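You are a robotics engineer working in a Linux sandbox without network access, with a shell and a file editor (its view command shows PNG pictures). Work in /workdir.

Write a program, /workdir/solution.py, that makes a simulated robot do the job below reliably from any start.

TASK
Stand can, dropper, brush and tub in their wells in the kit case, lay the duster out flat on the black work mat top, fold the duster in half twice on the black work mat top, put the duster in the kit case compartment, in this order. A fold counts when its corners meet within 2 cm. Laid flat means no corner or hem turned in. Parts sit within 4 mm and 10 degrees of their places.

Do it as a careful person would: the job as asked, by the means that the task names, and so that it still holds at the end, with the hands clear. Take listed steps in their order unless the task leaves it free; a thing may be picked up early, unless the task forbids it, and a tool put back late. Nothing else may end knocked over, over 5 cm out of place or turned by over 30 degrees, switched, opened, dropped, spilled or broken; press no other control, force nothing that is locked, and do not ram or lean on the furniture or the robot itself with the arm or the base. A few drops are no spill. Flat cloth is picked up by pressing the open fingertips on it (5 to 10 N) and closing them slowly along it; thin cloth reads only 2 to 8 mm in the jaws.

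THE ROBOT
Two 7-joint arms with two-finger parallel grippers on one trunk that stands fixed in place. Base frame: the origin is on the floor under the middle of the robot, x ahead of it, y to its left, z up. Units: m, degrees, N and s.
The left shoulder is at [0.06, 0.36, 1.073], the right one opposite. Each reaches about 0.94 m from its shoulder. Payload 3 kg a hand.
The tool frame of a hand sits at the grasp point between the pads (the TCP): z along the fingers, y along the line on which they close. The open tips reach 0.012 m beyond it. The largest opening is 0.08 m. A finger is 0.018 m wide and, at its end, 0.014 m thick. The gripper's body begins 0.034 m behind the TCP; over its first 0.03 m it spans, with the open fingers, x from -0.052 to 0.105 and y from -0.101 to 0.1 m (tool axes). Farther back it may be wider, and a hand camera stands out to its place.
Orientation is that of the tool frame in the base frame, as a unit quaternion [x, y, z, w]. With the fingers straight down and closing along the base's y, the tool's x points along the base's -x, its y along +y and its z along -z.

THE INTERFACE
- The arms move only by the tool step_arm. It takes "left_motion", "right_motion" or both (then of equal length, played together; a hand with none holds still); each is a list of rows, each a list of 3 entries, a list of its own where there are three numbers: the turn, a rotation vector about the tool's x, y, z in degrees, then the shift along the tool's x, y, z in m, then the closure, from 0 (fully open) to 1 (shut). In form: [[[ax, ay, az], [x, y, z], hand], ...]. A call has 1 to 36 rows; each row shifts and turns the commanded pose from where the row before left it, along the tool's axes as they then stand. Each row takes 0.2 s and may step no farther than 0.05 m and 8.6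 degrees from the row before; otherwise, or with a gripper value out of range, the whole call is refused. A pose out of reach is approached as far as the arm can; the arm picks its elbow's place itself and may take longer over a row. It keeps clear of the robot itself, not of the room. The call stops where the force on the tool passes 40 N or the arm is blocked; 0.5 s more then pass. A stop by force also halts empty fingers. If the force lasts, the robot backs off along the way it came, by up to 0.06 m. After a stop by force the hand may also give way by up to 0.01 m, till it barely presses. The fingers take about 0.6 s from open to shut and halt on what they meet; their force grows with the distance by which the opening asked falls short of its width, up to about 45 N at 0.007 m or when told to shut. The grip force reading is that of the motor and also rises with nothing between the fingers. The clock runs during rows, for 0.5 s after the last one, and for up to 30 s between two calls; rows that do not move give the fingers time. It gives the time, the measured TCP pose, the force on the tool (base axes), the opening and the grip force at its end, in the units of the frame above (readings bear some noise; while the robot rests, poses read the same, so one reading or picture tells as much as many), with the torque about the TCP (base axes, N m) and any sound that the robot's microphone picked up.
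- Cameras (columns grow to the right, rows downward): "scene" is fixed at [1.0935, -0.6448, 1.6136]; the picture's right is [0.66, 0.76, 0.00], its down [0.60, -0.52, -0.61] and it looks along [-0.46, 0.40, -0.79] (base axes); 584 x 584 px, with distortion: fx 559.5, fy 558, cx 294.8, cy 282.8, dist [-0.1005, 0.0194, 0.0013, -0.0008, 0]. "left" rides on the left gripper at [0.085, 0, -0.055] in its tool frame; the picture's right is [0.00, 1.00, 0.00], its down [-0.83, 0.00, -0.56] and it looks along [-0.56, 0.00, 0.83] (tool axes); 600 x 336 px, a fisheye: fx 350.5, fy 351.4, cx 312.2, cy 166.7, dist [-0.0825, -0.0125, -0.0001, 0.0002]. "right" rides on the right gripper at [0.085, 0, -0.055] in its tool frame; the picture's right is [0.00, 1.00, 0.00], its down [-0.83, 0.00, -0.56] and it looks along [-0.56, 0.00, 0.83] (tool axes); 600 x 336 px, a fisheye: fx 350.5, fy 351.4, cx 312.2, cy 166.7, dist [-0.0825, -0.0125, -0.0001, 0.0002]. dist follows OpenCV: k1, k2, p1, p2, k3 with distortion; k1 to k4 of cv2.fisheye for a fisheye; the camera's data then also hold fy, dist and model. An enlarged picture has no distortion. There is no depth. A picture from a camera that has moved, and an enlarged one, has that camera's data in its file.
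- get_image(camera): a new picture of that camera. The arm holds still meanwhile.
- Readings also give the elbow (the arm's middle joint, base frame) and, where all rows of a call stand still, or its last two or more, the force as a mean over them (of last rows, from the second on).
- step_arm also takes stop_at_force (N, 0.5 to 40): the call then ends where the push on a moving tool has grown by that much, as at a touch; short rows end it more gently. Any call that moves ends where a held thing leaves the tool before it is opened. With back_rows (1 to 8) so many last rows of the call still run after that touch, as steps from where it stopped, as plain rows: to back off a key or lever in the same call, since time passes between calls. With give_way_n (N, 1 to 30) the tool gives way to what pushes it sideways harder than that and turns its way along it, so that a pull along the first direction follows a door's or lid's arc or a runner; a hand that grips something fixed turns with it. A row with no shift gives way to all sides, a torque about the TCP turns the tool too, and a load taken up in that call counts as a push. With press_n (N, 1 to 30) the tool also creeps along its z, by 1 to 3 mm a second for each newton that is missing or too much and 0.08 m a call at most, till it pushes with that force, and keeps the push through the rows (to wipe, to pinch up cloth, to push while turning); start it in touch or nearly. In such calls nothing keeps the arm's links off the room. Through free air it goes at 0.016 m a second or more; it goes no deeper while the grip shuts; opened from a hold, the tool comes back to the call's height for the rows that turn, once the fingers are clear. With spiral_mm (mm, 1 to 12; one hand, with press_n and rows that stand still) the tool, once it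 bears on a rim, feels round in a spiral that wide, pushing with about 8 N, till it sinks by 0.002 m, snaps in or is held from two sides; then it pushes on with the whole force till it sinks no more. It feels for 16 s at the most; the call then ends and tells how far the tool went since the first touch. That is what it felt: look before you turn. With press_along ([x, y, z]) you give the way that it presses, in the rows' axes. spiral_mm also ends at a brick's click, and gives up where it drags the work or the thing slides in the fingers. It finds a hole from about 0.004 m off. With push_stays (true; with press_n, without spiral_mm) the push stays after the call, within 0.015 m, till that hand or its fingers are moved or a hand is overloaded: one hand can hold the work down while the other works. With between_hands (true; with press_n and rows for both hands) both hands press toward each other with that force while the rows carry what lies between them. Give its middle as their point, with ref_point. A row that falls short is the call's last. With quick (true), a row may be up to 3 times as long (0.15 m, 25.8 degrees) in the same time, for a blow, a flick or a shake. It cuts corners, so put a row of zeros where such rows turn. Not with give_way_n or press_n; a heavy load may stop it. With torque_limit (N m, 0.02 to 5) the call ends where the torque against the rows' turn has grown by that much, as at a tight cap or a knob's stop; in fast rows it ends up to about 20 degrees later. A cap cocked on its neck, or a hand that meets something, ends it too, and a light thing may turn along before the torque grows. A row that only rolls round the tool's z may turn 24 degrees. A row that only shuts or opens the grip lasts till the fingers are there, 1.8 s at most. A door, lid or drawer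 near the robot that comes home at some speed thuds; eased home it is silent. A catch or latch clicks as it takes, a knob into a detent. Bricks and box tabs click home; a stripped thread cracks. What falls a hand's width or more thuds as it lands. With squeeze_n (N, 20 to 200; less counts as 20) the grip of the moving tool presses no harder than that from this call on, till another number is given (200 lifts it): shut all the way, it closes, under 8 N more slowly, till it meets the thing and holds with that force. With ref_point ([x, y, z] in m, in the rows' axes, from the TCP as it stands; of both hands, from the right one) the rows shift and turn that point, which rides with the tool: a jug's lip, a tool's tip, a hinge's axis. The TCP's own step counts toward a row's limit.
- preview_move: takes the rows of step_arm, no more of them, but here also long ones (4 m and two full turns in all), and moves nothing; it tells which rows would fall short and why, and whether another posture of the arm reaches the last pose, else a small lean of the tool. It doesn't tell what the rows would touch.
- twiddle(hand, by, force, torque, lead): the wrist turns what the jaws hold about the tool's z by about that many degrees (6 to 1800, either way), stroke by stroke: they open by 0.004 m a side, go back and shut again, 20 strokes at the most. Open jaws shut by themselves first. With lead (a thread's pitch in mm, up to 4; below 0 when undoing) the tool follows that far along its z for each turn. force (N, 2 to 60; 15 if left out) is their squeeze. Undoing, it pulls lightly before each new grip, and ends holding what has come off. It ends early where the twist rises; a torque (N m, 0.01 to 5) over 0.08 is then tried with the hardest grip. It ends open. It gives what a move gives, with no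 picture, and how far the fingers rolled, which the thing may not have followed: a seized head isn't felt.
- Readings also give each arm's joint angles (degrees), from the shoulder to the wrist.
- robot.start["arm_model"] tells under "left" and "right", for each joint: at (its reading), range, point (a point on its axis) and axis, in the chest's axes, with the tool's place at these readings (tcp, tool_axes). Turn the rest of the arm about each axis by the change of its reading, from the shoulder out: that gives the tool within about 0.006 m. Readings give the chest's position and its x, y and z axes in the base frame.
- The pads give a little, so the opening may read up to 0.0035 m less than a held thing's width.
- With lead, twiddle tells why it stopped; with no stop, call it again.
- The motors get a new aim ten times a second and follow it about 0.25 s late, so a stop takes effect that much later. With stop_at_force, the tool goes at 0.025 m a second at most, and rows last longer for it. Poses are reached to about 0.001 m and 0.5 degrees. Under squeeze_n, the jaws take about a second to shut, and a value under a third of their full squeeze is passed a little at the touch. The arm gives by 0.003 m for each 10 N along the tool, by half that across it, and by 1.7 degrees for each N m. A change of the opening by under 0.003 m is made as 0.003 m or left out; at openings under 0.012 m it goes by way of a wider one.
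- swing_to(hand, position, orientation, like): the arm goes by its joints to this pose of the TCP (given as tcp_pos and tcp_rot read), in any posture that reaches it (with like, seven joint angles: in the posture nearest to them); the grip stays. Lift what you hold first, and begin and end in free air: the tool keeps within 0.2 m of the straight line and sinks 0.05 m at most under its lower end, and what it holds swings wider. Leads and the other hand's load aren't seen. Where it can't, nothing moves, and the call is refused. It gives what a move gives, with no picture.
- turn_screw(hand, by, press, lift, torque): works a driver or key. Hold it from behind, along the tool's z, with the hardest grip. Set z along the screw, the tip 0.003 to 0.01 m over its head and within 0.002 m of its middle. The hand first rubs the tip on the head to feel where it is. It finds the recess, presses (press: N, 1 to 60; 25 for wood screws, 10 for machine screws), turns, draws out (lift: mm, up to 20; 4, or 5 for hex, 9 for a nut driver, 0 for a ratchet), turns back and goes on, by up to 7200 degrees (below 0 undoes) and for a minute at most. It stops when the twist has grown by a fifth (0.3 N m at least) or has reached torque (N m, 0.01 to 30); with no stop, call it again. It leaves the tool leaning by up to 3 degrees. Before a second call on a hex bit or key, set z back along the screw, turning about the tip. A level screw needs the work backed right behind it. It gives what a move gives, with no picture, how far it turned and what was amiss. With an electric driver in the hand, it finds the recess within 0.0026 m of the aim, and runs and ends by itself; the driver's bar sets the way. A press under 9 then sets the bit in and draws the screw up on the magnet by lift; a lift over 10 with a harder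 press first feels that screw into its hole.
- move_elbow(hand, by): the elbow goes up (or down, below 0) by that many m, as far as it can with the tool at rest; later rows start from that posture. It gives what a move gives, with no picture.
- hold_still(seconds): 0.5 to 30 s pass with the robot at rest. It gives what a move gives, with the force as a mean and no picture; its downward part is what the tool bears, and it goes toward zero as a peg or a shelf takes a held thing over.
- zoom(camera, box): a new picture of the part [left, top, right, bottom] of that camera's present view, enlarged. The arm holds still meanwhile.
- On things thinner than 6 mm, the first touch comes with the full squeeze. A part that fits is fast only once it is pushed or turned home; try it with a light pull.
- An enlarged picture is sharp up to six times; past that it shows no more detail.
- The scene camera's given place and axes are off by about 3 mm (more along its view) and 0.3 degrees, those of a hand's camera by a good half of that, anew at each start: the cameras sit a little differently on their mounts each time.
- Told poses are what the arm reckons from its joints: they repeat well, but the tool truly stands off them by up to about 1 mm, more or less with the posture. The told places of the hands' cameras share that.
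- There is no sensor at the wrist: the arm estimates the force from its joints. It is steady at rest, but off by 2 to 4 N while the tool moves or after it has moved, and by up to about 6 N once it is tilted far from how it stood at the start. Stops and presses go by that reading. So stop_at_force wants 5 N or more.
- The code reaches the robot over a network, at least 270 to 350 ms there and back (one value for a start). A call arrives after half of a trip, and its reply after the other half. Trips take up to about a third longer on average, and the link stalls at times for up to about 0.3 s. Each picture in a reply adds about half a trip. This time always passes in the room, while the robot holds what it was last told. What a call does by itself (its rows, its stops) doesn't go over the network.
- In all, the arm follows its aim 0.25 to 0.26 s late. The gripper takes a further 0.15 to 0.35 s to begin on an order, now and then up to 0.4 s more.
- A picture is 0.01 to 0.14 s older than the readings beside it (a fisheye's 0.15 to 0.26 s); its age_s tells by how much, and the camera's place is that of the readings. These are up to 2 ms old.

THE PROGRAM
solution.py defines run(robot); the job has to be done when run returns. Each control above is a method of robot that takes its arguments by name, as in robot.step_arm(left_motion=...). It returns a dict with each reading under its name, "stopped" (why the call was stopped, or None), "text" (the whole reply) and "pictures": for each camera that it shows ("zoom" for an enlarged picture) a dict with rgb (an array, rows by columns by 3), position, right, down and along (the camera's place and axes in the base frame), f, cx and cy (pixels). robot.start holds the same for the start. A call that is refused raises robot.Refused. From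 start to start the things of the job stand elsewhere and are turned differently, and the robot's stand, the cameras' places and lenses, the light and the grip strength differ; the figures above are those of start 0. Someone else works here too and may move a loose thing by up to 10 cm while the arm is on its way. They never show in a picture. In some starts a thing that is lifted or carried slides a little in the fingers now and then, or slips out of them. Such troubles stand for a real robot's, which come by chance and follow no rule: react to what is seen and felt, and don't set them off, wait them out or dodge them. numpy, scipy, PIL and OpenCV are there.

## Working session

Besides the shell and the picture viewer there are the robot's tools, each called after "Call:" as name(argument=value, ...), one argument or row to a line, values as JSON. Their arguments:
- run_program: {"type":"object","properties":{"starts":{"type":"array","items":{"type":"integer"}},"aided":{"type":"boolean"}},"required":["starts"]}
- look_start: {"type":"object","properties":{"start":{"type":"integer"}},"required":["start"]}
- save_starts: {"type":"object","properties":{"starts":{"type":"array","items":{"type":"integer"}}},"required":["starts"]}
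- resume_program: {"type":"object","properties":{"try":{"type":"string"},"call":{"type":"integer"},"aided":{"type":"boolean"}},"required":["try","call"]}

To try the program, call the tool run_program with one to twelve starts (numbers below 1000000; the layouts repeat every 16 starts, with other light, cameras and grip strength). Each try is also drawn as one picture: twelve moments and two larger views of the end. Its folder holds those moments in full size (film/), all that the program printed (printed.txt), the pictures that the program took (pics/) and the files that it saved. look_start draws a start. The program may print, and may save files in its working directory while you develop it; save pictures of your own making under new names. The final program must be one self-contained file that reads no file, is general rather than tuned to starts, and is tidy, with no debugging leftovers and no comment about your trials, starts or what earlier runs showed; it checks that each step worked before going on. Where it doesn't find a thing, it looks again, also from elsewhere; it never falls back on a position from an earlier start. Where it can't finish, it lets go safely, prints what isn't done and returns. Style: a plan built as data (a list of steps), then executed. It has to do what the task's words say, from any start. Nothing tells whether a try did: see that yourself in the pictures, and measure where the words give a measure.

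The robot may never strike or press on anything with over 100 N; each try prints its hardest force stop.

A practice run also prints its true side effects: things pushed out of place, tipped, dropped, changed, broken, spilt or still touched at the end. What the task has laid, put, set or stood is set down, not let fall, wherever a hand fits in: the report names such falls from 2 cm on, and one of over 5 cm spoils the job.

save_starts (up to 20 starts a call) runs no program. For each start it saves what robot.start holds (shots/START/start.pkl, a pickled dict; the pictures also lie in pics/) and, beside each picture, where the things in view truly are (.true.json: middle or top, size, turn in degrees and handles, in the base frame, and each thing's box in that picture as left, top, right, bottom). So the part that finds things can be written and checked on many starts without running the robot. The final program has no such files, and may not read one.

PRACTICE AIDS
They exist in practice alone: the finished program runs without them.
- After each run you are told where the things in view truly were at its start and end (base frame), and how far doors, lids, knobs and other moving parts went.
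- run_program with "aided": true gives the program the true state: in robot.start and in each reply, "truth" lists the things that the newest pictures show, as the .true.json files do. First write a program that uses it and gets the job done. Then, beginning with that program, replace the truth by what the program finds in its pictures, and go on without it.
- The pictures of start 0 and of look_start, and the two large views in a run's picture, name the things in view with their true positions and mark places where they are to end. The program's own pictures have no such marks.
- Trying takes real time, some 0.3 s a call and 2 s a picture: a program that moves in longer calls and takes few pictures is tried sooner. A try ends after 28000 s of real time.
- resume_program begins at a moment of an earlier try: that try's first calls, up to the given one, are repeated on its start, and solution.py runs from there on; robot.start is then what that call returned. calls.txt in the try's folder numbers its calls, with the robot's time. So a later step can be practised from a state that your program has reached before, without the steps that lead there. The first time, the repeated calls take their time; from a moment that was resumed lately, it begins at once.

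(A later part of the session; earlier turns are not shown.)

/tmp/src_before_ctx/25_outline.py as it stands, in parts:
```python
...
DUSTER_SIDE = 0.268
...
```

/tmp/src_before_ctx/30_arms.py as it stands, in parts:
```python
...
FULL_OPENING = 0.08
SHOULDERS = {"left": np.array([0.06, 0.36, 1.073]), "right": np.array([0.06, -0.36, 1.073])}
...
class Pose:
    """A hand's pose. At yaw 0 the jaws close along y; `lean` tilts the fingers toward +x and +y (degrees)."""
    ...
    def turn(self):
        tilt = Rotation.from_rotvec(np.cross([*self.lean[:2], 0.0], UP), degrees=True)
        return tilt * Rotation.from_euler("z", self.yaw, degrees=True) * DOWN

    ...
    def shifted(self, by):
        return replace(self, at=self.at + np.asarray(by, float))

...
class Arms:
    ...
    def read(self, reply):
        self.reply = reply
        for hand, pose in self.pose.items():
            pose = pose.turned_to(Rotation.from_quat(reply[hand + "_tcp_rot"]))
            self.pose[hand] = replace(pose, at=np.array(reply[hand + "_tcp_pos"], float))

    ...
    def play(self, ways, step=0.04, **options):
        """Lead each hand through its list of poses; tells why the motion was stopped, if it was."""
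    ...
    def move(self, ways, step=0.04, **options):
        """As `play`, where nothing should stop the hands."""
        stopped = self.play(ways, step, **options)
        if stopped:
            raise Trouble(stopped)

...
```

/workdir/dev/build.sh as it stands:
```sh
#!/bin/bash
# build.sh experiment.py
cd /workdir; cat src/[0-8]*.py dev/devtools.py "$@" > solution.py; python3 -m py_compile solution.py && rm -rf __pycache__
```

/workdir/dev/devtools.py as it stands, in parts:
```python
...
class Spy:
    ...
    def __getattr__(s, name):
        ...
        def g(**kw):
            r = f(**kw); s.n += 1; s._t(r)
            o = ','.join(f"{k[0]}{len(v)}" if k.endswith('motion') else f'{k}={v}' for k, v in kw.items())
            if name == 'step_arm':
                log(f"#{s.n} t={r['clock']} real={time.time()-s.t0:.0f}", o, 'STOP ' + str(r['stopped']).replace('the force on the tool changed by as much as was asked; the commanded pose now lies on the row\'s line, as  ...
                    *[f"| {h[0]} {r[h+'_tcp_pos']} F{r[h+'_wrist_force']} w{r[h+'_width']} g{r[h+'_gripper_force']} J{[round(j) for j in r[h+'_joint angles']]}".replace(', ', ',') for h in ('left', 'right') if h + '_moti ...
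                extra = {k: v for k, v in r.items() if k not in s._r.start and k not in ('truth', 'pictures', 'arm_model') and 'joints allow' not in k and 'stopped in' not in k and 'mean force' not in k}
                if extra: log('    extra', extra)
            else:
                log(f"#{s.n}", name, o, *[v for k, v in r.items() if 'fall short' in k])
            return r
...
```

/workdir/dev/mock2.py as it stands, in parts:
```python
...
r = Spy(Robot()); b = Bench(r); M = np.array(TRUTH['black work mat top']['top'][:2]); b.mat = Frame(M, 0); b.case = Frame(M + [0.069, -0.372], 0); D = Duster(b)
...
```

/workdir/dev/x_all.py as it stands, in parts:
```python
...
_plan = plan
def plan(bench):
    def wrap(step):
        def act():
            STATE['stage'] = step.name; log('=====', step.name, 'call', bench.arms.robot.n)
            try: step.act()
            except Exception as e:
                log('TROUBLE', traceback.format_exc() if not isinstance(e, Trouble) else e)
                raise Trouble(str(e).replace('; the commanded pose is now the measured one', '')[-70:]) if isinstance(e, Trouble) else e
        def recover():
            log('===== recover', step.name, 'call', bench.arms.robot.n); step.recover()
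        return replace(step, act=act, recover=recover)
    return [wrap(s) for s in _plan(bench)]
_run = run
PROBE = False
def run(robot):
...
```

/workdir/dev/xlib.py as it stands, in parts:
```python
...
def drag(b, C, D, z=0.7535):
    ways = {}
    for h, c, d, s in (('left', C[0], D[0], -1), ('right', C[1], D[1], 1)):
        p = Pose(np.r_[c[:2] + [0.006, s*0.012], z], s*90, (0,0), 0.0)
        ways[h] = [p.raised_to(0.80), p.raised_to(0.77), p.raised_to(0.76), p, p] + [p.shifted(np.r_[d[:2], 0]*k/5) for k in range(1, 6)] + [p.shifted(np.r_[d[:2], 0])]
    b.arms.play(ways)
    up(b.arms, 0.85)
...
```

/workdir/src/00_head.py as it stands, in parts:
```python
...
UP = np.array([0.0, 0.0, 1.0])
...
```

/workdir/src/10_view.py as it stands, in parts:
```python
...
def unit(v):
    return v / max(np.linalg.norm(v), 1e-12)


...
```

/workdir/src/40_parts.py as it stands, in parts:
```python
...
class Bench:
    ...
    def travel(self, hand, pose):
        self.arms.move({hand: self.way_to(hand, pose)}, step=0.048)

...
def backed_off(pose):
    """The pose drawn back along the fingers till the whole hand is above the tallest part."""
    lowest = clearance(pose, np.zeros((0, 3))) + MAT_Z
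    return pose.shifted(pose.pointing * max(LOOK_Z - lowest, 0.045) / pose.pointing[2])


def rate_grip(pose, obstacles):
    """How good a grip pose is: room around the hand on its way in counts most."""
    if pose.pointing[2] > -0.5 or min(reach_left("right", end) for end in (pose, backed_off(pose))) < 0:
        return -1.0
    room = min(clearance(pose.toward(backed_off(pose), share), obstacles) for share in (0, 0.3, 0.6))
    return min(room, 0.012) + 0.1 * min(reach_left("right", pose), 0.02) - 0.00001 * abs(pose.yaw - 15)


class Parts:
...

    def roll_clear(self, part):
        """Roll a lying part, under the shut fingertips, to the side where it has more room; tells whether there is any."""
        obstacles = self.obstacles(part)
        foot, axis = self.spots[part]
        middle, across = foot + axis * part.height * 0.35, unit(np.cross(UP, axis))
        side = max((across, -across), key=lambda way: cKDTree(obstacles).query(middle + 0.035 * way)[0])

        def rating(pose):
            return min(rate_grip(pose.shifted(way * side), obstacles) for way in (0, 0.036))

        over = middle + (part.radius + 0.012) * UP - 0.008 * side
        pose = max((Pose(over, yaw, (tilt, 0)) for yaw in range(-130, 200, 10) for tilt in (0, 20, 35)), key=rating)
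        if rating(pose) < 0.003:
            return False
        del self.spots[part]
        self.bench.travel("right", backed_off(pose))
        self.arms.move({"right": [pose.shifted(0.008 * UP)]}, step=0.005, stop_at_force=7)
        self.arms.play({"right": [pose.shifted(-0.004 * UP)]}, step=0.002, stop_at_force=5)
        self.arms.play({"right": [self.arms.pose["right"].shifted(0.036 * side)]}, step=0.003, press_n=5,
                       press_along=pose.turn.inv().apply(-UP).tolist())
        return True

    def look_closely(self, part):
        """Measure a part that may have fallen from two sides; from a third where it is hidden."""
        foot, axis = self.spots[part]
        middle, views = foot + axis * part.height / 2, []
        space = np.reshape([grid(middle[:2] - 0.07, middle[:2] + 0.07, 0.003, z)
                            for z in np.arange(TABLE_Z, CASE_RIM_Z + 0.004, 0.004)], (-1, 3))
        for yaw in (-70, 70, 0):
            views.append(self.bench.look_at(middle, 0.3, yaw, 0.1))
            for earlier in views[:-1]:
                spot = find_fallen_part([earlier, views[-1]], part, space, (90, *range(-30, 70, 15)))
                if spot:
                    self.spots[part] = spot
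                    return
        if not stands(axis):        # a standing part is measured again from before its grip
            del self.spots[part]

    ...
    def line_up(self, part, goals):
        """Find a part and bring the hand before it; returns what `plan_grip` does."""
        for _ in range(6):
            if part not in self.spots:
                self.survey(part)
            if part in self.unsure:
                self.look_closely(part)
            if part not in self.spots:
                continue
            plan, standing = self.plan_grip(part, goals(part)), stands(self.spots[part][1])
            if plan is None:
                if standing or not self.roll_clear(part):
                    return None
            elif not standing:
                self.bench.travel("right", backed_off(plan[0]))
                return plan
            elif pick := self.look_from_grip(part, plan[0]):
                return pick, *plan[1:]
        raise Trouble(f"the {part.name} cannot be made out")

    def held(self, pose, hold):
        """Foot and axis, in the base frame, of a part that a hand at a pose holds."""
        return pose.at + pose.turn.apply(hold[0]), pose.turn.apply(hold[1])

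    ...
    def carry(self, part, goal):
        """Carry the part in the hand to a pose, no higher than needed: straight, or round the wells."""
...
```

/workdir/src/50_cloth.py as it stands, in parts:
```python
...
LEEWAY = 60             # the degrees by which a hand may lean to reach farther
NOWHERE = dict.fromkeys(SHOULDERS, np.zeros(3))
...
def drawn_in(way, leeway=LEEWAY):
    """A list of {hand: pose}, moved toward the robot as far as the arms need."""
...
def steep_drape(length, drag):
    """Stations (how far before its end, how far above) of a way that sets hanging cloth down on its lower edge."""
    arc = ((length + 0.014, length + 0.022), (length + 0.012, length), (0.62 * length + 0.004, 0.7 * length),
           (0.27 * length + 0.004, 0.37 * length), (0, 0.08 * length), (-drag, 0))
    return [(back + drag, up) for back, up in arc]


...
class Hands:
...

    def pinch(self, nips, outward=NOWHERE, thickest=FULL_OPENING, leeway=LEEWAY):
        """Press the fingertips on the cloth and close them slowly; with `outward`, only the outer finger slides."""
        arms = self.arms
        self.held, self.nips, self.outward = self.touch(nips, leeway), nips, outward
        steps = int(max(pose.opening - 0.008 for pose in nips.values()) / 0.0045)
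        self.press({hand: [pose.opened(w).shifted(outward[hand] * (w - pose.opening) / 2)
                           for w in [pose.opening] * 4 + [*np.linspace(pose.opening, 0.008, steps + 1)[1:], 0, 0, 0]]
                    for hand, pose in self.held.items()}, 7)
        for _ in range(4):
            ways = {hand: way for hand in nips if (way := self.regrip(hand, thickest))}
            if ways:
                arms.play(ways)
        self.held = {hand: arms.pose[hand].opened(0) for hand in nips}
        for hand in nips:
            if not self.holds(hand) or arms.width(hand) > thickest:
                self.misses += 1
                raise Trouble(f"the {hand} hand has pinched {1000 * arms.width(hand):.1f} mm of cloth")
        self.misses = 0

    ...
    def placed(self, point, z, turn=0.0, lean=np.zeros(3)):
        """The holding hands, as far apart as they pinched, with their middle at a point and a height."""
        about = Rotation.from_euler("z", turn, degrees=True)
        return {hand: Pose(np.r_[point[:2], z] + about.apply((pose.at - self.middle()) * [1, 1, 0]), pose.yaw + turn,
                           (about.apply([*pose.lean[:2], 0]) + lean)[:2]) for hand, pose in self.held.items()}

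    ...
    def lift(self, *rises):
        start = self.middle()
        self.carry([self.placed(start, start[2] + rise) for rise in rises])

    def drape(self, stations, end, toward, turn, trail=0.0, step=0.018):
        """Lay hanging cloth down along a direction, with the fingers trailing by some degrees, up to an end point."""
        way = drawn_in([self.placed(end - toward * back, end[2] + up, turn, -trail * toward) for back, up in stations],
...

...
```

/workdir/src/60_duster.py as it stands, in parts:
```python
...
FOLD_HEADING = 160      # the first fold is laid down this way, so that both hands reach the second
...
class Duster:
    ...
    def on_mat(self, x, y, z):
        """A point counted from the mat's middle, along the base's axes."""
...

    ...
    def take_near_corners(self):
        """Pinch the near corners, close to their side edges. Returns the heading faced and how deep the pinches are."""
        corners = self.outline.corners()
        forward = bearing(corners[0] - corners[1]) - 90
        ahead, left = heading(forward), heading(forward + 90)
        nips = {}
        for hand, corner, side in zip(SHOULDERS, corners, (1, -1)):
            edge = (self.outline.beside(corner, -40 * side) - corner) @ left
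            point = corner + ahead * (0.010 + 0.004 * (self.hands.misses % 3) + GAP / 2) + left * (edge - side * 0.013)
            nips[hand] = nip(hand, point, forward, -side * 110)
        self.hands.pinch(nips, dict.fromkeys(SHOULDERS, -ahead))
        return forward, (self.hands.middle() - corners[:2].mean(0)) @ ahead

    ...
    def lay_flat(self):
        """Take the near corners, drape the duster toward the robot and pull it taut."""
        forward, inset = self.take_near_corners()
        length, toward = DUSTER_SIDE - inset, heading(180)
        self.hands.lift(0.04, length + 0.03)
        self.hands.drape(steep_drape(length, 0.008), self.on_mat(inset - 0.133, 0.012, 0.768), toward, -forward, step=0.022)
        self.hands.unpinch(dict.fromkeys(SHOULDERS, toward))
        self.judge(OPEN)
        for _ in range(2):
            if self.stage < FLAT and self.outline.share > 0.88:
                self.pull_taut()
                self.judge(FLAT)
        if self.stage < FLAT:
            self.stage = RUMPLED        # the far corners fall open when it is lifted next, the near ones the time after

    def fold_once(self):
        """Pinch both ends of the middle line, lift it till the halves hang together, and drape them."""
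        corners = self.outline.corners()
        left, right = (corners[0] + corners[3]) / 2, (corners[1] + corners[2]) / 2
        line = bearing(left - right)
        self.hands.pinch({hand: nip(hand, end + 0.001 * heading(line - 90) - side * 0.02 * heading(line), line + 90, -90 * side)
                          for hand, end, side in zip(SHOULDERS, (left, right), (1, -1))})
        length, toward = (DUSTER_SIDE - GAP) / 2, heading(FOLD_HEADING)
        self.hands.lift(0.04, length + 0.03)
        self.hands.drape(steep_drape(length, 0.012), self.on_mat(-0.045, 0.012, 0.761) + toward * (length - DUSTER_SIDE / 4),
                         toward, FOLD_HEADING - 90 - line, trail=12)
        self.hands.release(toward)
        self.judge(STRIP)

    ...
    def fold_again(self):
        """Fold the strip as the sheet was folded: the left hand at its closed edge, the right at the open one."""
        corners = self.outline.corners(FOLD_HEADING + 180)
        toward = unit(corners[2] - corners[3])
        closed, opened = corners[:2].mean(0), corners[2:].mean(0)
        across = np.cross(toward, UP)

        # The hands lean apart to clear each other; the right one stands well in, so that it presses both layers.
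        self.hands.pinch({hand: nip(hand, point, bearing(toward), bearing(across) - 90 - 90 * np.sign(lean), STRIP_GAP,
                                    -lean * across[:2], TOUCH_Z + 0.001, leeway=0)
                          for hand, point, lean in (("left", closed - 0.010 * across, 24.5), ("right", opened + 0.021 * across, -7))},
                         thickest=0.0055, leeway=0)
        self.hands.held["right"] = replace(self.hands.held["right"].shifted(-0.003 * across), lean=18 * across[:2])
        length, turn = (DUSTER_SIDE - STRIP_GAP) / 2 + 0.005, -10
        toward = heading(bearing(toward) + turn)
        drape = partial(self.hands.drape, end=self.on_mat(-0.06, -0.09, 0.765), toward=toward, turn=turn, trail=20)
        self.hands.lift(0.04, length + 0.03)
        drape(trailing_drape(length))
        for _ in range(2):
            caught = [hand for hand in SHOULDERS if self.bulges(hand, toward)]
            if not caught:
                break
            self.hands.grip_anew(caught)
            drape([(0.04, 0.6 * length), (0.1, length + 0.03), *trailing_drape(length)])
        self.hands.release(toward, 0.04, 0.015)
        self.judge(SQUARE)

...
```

```bash
cd /workdir; python3 - <<'E'
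import re
def sub(path, old, new):
    s=open(path).read(); assert s.count(old)==1,(path,old,s.count(old)); open(path,'w').write(s.replace(old,new))
p='src/40_parts.py'
s=open(p).read()
a=s.index('    def roll_clear(self, part):'); b=s.index('    def look_closely(self, part):')
s=s[:a]+'''    def drag(self, part, point, way):
        """Draw a lying part along under the shut fingertips; tells whether the hand had room for that."""
        obstacles, away = self.obstacles(part), unit((point - SHOULDERS["right"])[:2])
        tips = point + part.radius * UP - 0.008 * unit(way)

        def rating(pose):
            return min(rate_grip(pose.shifted(share * way), obstacles) for share in (0, 1))

        poses = (Pose(tips, yaw, tilt * away) for tilt in (0, 20, 35, 48, 58) for yaw in range(-130, 200, 10))
        pose = max((pose.shifted(-0.012 * pose.pointing) for pose in poses), key=rating)
        if rating(pose) < 0.003:
            return False
        del self.spots[part]
        self.bench.travel("right", backed_off(pose.shifted(0.016 * UP)))
        self.arms.move({"right": [pose.shifted(0.016 * UP)]}, step=0.005, stop_at_force=7)
        self.arms.play({"right": [pose.shifted(-0.004 * UP)]}, step=0.002, stop_at_force=5)
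        self.arms.play({"right": [self.arms.pose["right"].shifted(way)]}, step=0.003, press_n=5,
                       press_along=pose.turn.inv().apply(-UP).tolist())
        self.arms.move({"right": [self.arms.pose["right"].shifted(0.02 * UP)]}, step=0.005)
        return True

    def work_free(self, part):
        """Draw a lying part nearer if it is far off, else roll it to where it has more room; tells whether it did."""
        foot, axis = self.spots[part]
        ends = [foot + axis * part.height * share for share in (0.15, 0.55)]
        nearest = min(ends, key=lambda end: np.linalg.norm(end - SHOULDERS["right"]))
        homeward = (SHOULDERS["right"] - nearest) * [1, 1, 0]
        if np.linalg.norm(homeward) > 0.75:
            return self.drag(part, nearest, (0.036 + 0.05 * abs(unit(homeward) @ axis) ** 4) * unit(homeward))
        middle, across, others = np.mean(ends, 0), 0.036 * unit(np.cross(UP, axis)), cKDTree(self.obstacles(part))
        return self.drag(part, middle, max((across, -across), key=lambda way: others.query(middle + way)[0]))

'''+s[b:]
s=s.replace('not self.roll_clear(part)','not self.work_free(part)')
open(p,'w').write(s)
p='src/50_cloth.py'
sub(p,'def pinch(self, nips, outward=NOWHERE, thickest=FULL_OPENING, leeway=LEEWAY):','def pinch(self, nips, outward=NOWHERE, thickest=FULL_OPENING, leeway=LEEWAY, force=7):')
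sub(p,'for hand, pose in self.held.items()}, 7)','for hand, pose in self.held.items()}, force)')
sub(p,'self.carry([self.placed(start, start[2] + rise) for rise in rises])','self.carry([drawn_in([self.placed(start, start[2] + rise)], self.leeway)[0] for rise in rises])')
p='src/60_duster.py'
sub(p,'thickest=0.0055, leeway=0)','thickest=0.0055, leeway=0, force=12)')
sub(p,'''        self.hands.pinch(nips, dict.fromkeys(SHOULDERS, -ahead))''','''        if np.linalg.norm(nips["left"].at - nips["right"].at) < 0.155:
            del nips["left"]        # there is no room for both hands
        self.hands.pinch(nips, dict.fromkeys(SHOULDERS, -ahead))''')
sub(p,'''        self.hands.drape(steep_drape(length, 0.008), self.on_mat(inset - 0.133, 0.012, 0.768), toward, -forward, step=0.022)''',
'''
        # The hands come down the last bit backward, so that the hem in front of them lands outward.
        self.hands.drape([*steep_drape(length, 0.008)[:-1], (0, 0.018), (0.012, 0)],
                         self.on_mat(inset - 0.133, 0.012, 0.768), toward, -forward, step=0.022)''')
sub(p,'''        self.hands.drape(steep_drape(length, 0.012), self.on_mat(-0.045, 0.012, 0.761) + toward * (length - DUSTER_SIDE / 4),
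                         toward, FOLD_HEADING - 90 - line, trail=12)''','''        middle = self.on_mat(np.clip(0.695 - self.bench.mat.origin[0], -0.055, -0.045), 0.012, 0.761)
        self.hands.drape(steep_drape(length, 0.012), middle + toward * (length - DUSTER_SIDE / 4), toward,
                         FOLD_HEADING - 90 - line, trail=12)''')
E
cat >> dev/devtools.py <<'E'
def roll_mm(r, h):
    return round(37 * Rotation.from_quat(r[h + '_tcp_rot']).as_matrix()[2, 1], 2)
E
python3 - <<'E'
p='/workdir/dev/devtools.py'
s=open(p).read()
s=s.replace('''J{[round(j) for j in r[h+'_joint angles']]}".replace''','''J{[round(j) for j in r[h+'_joint angles']]} R{roll_mm(r,h)} T{Rotation.from_quat(r[h+'_tcp_rot']).inv().apply(r[h+'_wrist_torque'])[0]:.2f}".replace''')
open(p,'w').write(s)
E
cat dev/mock2.py | head -40; cat dev/res.sh; grep -n "brush\|TROUBLE\|=====" runs/086_start220/log.txt | cut -c1-200 | head -40; ls dev
```

```text
"""cloth-only smoke test with scripted outlines"""
import sys; src=open('/workdir/dev/mock.py').read().split("def find_duster")[0]; exec(src)
def poly(C, turn=0, at=(0,0)):
    C = np.array(C, float); C = C @ Rot.from_euler('z', turn, degrees=True).as_matrix()[:2,:2].T + at; C = np.r_[C, C[:1]]
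    return Outline(np.concatenate([np.linspace([*a, CLOTH_Z], [*b, CLOTH_Z], int(np.linalg.norm(b-a)*1000), endpoint=False) for a, b in zip(C, C[1:])]))
def rect(a, b): return np.array([[-1,1],[-1,-1],[1,-1],[1,1]])*[a/2, b/2]
r = Spy(Robot()); b = Bench(r); M = np.array(TRUTH['black work mat top']['top'][:2]); b.mat = Frame(M, 0); b.case = Frame(M + [0.069, -0.372], 0); D = Duster(b)
View.shows = lambda *a, **k: np.array([True])
NEXT = [None]
def find_duster(*a): return NEXT[0]
seq = [('open_out', poly(rect(.21,.26), 0, M+[-0.05,0])), ('lay_flat', poly(rect(.267,.267), 0, M)), ('fold_once', poly(rect(.13,.267), -20, M+[-0.043,0.012])),
       ('fold_again', poly(rect(.13,.13), -30, M+[-0.03,-0.03])), ('stow', poly(rect(.13,.13), 0, M+[-0.055,-0.372]))]
NEXT[0] = poly(rect(.2,.19), 0, M+[-0.055,0.28]); go = Hands.go
def go2(s, poses, step=0.025):
    go(s, poses, step)
    if s.held: NEXT[0] = after
    if name == 'fold_again' and '-v' in sys.argv: print([(h, p.at.round(3), np.round(in_reach(h, p).lean, 0), round(reach_left(h, p), 3)) for h, p in poses[-1].items()])
Hands.go = go2
for name, after in seq:
    getattr(D, name)(); print(name, D.stage)
D.recover(); b.clear_hands()
#!/bin/bash
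# res.sh "runA runB" experiment.py 'V = ...'  : harness for resumed runs; picks the mount by the scene camera's f
cd /workdir; { echo "KNOWN = {"; for r in $1; do echo "$(python3 -c "import json;print(round(json.load(open('runs/$r/pics/000_scene.json'))['f'],1))"): $(grep -m1 '^mount' runs/$r/log.txt | cut -c7-),"; done; echo "}"; echo "$3"; } > /tmp/known.py
bash dev/build.sh dev/x_all.py dev/x_res.py /tmp/known.py $2
1:===== find the mat and the case call 0
21:===== stand the can in its well call 13
54:    fills_well brush False
59:===== stand the dropper in its well call 35
89:    fills_well brush False
96:===== stand the brush in its well call 54
101:    fit_part brush [ 0.9424 -0.2789  0.7399] [0.2 0.1] 0.71 err [ 0.5  1.2 -0.1] tilt 0
102:    fit_part brush [ 0.942  -0.279   0.7397] [1.  0.3] 0.74 err [ 0.8  1.2 -0.3] tilt 0
107:    fit_part brush [ 0.9423 -0.2786  0.7408] [1.9 0.1] 0.71 err [ 1.8  0.4 -0.2] tilt 1
109:TROUBLE stopped in row 6 (right hand): the held thing left the tool; the commanded pose is now the measured one
110:===== recover stand the brush in its well call 63
121:    fills_well brush False
128:===== stand the brush in its well call 70
131:    find_fallen_part brush 1
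140:    fit_part brush [ 0.9454 -0.2749  0.758 ] [57.2  0.8] 0.86 err [-1.7  2.7  2. ] tilt 90
141:    fit_part brush [ 0.945  -0.274   0.7595] [57.2  0.2] 0.88 err [-2.1  3.1  2.6] tilt 90
142:    fit_part brush [ 0.9362 -0.2831  0.7463] [40.5 23.3] 0.63 err [-23.9  12.2  18.4] tilt 90
143:    fit_part brush [ 0.9358 -0.2823  0.7475] [41.5 22.7] 0.64 err [-23.6  12.5  18.9] tilt 90
144:    find_fallen_part brush 1 [ 0.945  -0.274   0.7595] [ 0.9979  0.0026 -0.0646] err [-2.1  3.1  2.6] tilt 90
149:    fit_part brush [ 0.943  -0.2731  0.7684] [56.6  0.8] 0.57 err [-4.5  4.5  7.3] tilt 90
150:    fit_part brush [ 0.9444 -0.2732  0.7622] [57.1 -0.2] 0.66 err [-2.8  3.7  4.5] tilt 90
151:    fit_part brush [ 0.9476 -0.2781  0.7537] [57.3  2.2] 0.78 err [ 0.6  0.7 -0.5] tilt 90
152:    fit_part brush [ 0.9477 -0.2781  0.7537] [57.3  2.2] 0.79 err [ 0.7  0.7 -0.5] tilt 90
153:    fit_part brush [ 0.9462 -0.2773  0.75  ] [54.4  2.2] 0.43 err [-3.1  1.4 10. ] tilt 90
154:    fit_part brush [ 0.9469 -0.2777  0.7483] [54.2  2.3] 0.45 err [-2.6  1.1  8.7] tilt 90
155:    find_fallen_part brush 2 [ 0.9477 -0.2781  0.7537] [ 0.9992  0.0391 -0.0056] err [ 0.7  0.7 -0.5] tilt 90
156:TROUBLE there is no room to take the brush
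157:===== recover stand the brush in its well call 77
168:    fills_well brush False
175:===== stand the brush in its well call 84
178:    find_fallen_part brush 1
187:    fit_part brush [ 0.9454 -0.2752  0.758 ] [57.2  0.8] 0.87 err [-1.7  2.4  2. ] tilt 90
188:    fit_part brush [ 0.945  -0.2745  0.7592] [57.2  0.2] 0.87 err [-2.   2.6  2.5] tilt 90
189:    fit_part brush [ 0.9409 -0.2736  0.755 ] [49.  12.6] 0.54 err [-12.6  13.3  22.1] tilt 90
190:    fit_part brush [ 0.9426 -0.2771  0.7548] [47.4 17.5] 0.64 err [-12.2  13.7  22. ] tilt 90
191:    find_fallen_part brush 1 [ 0.945  -0.2745  0.7592] [ 0.9982  0.0041 -0.0603] err [-2.   2.6  2.5] tilt 90
196:    fit_part brush [ 0.9431 -0.2835  0.7743] [54.7  6.9] 0.48 err [-6.  -1.1  7.9] tilt 90
197:    fit_part brush [ 0.9457 -0.2851  0.7669] [55.4  8. ] 0.62 err [-2.8 -1.8  3.3] tilt 90
198:    fit_part brush [ 0.9477 -0.2782  0.7536] [57.3  2.2] 0.76 err [ 0.7  0.6 -0.7] tilt 90
199:    fit_part brush [ 0.9478 -0.2782  0.7536] [57.3  2.2] 0.76 err [ 0.8  0.6 -0.7] tilt 90
base.py
build.sh
devtools.py
g.sh
jp.py
lg.sh
lib.py
mock.py
mock2.py
mont.py
order.py
res.sh
s.sh
show.sh
sq.py
sq2.py
sq3.py
strip.py
t.sh
t_black.py
t_bulge.py
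t_case.py
t_chk.py
t_col.py
t_dish.py
t_f1.py
t_f2.py
t_f3.py
t_f4.py
t_f5.py
t_f6.py
t_f7.py
t_f8.py
t_fall.py
t_find.py
t_hand.py
t_lift.py
t_marg.py
t_out.py
t_plan.py
t_plan2.py
t_prof.py
t_q2.py
t_rec.py
t_rings.py
t_st.py
t_wells.py
tops.py
util.py
x_all.py
x_c1.py
x_c2.py
x_c3.py
x_c4.py
x_c5.py
x_c6.py
x_e1.py
x_e2.py
x_f10.py
x_f2.py
x_f3.py
x_f4.py
x_f5.py
x_f6.py
x_f7.py
x_f8.py
x_f9.py
x_g1.py
x_l1.py
x_m1.py
x_m2.py
x_p2.py
x_parts.py
x_pr.py
x_pv.py
x_q1.py
x_q2.py
x_r1.py
x_r2.py
x_res.py
x_s1.py
x_s2.py
x_s3.py
x_s4.py
x_s5.py
x_strip.py
x_t1.py
x_w1.py
x_w2.py
xlib.py
zp.py
```

```bash
cd /workdir; python3 - <<'E'
p='dev/x_all.py'
s=open(p).read()
s=s.replace("return [wrap(s) for s in _plan(bench)]","return [wrap(s) for s in _plan(bench) if not any(k in s.name for k in SKIP)]").replace("PROBE = False","PROBE = False; SKIP = ()")
open(p,'w').write(s)
E
echo "PROBE = True; SKIP = ('stand', 'compartment')" > /tmp/probe2.py; bash dev/build.sh dev/x_all.py /tmp/probe2.py; python3 dev/mock2.py 1 | tail
```

```text
open_out 1
lay_flat 2
fold_once 3
fold_again 4
stow 5
```

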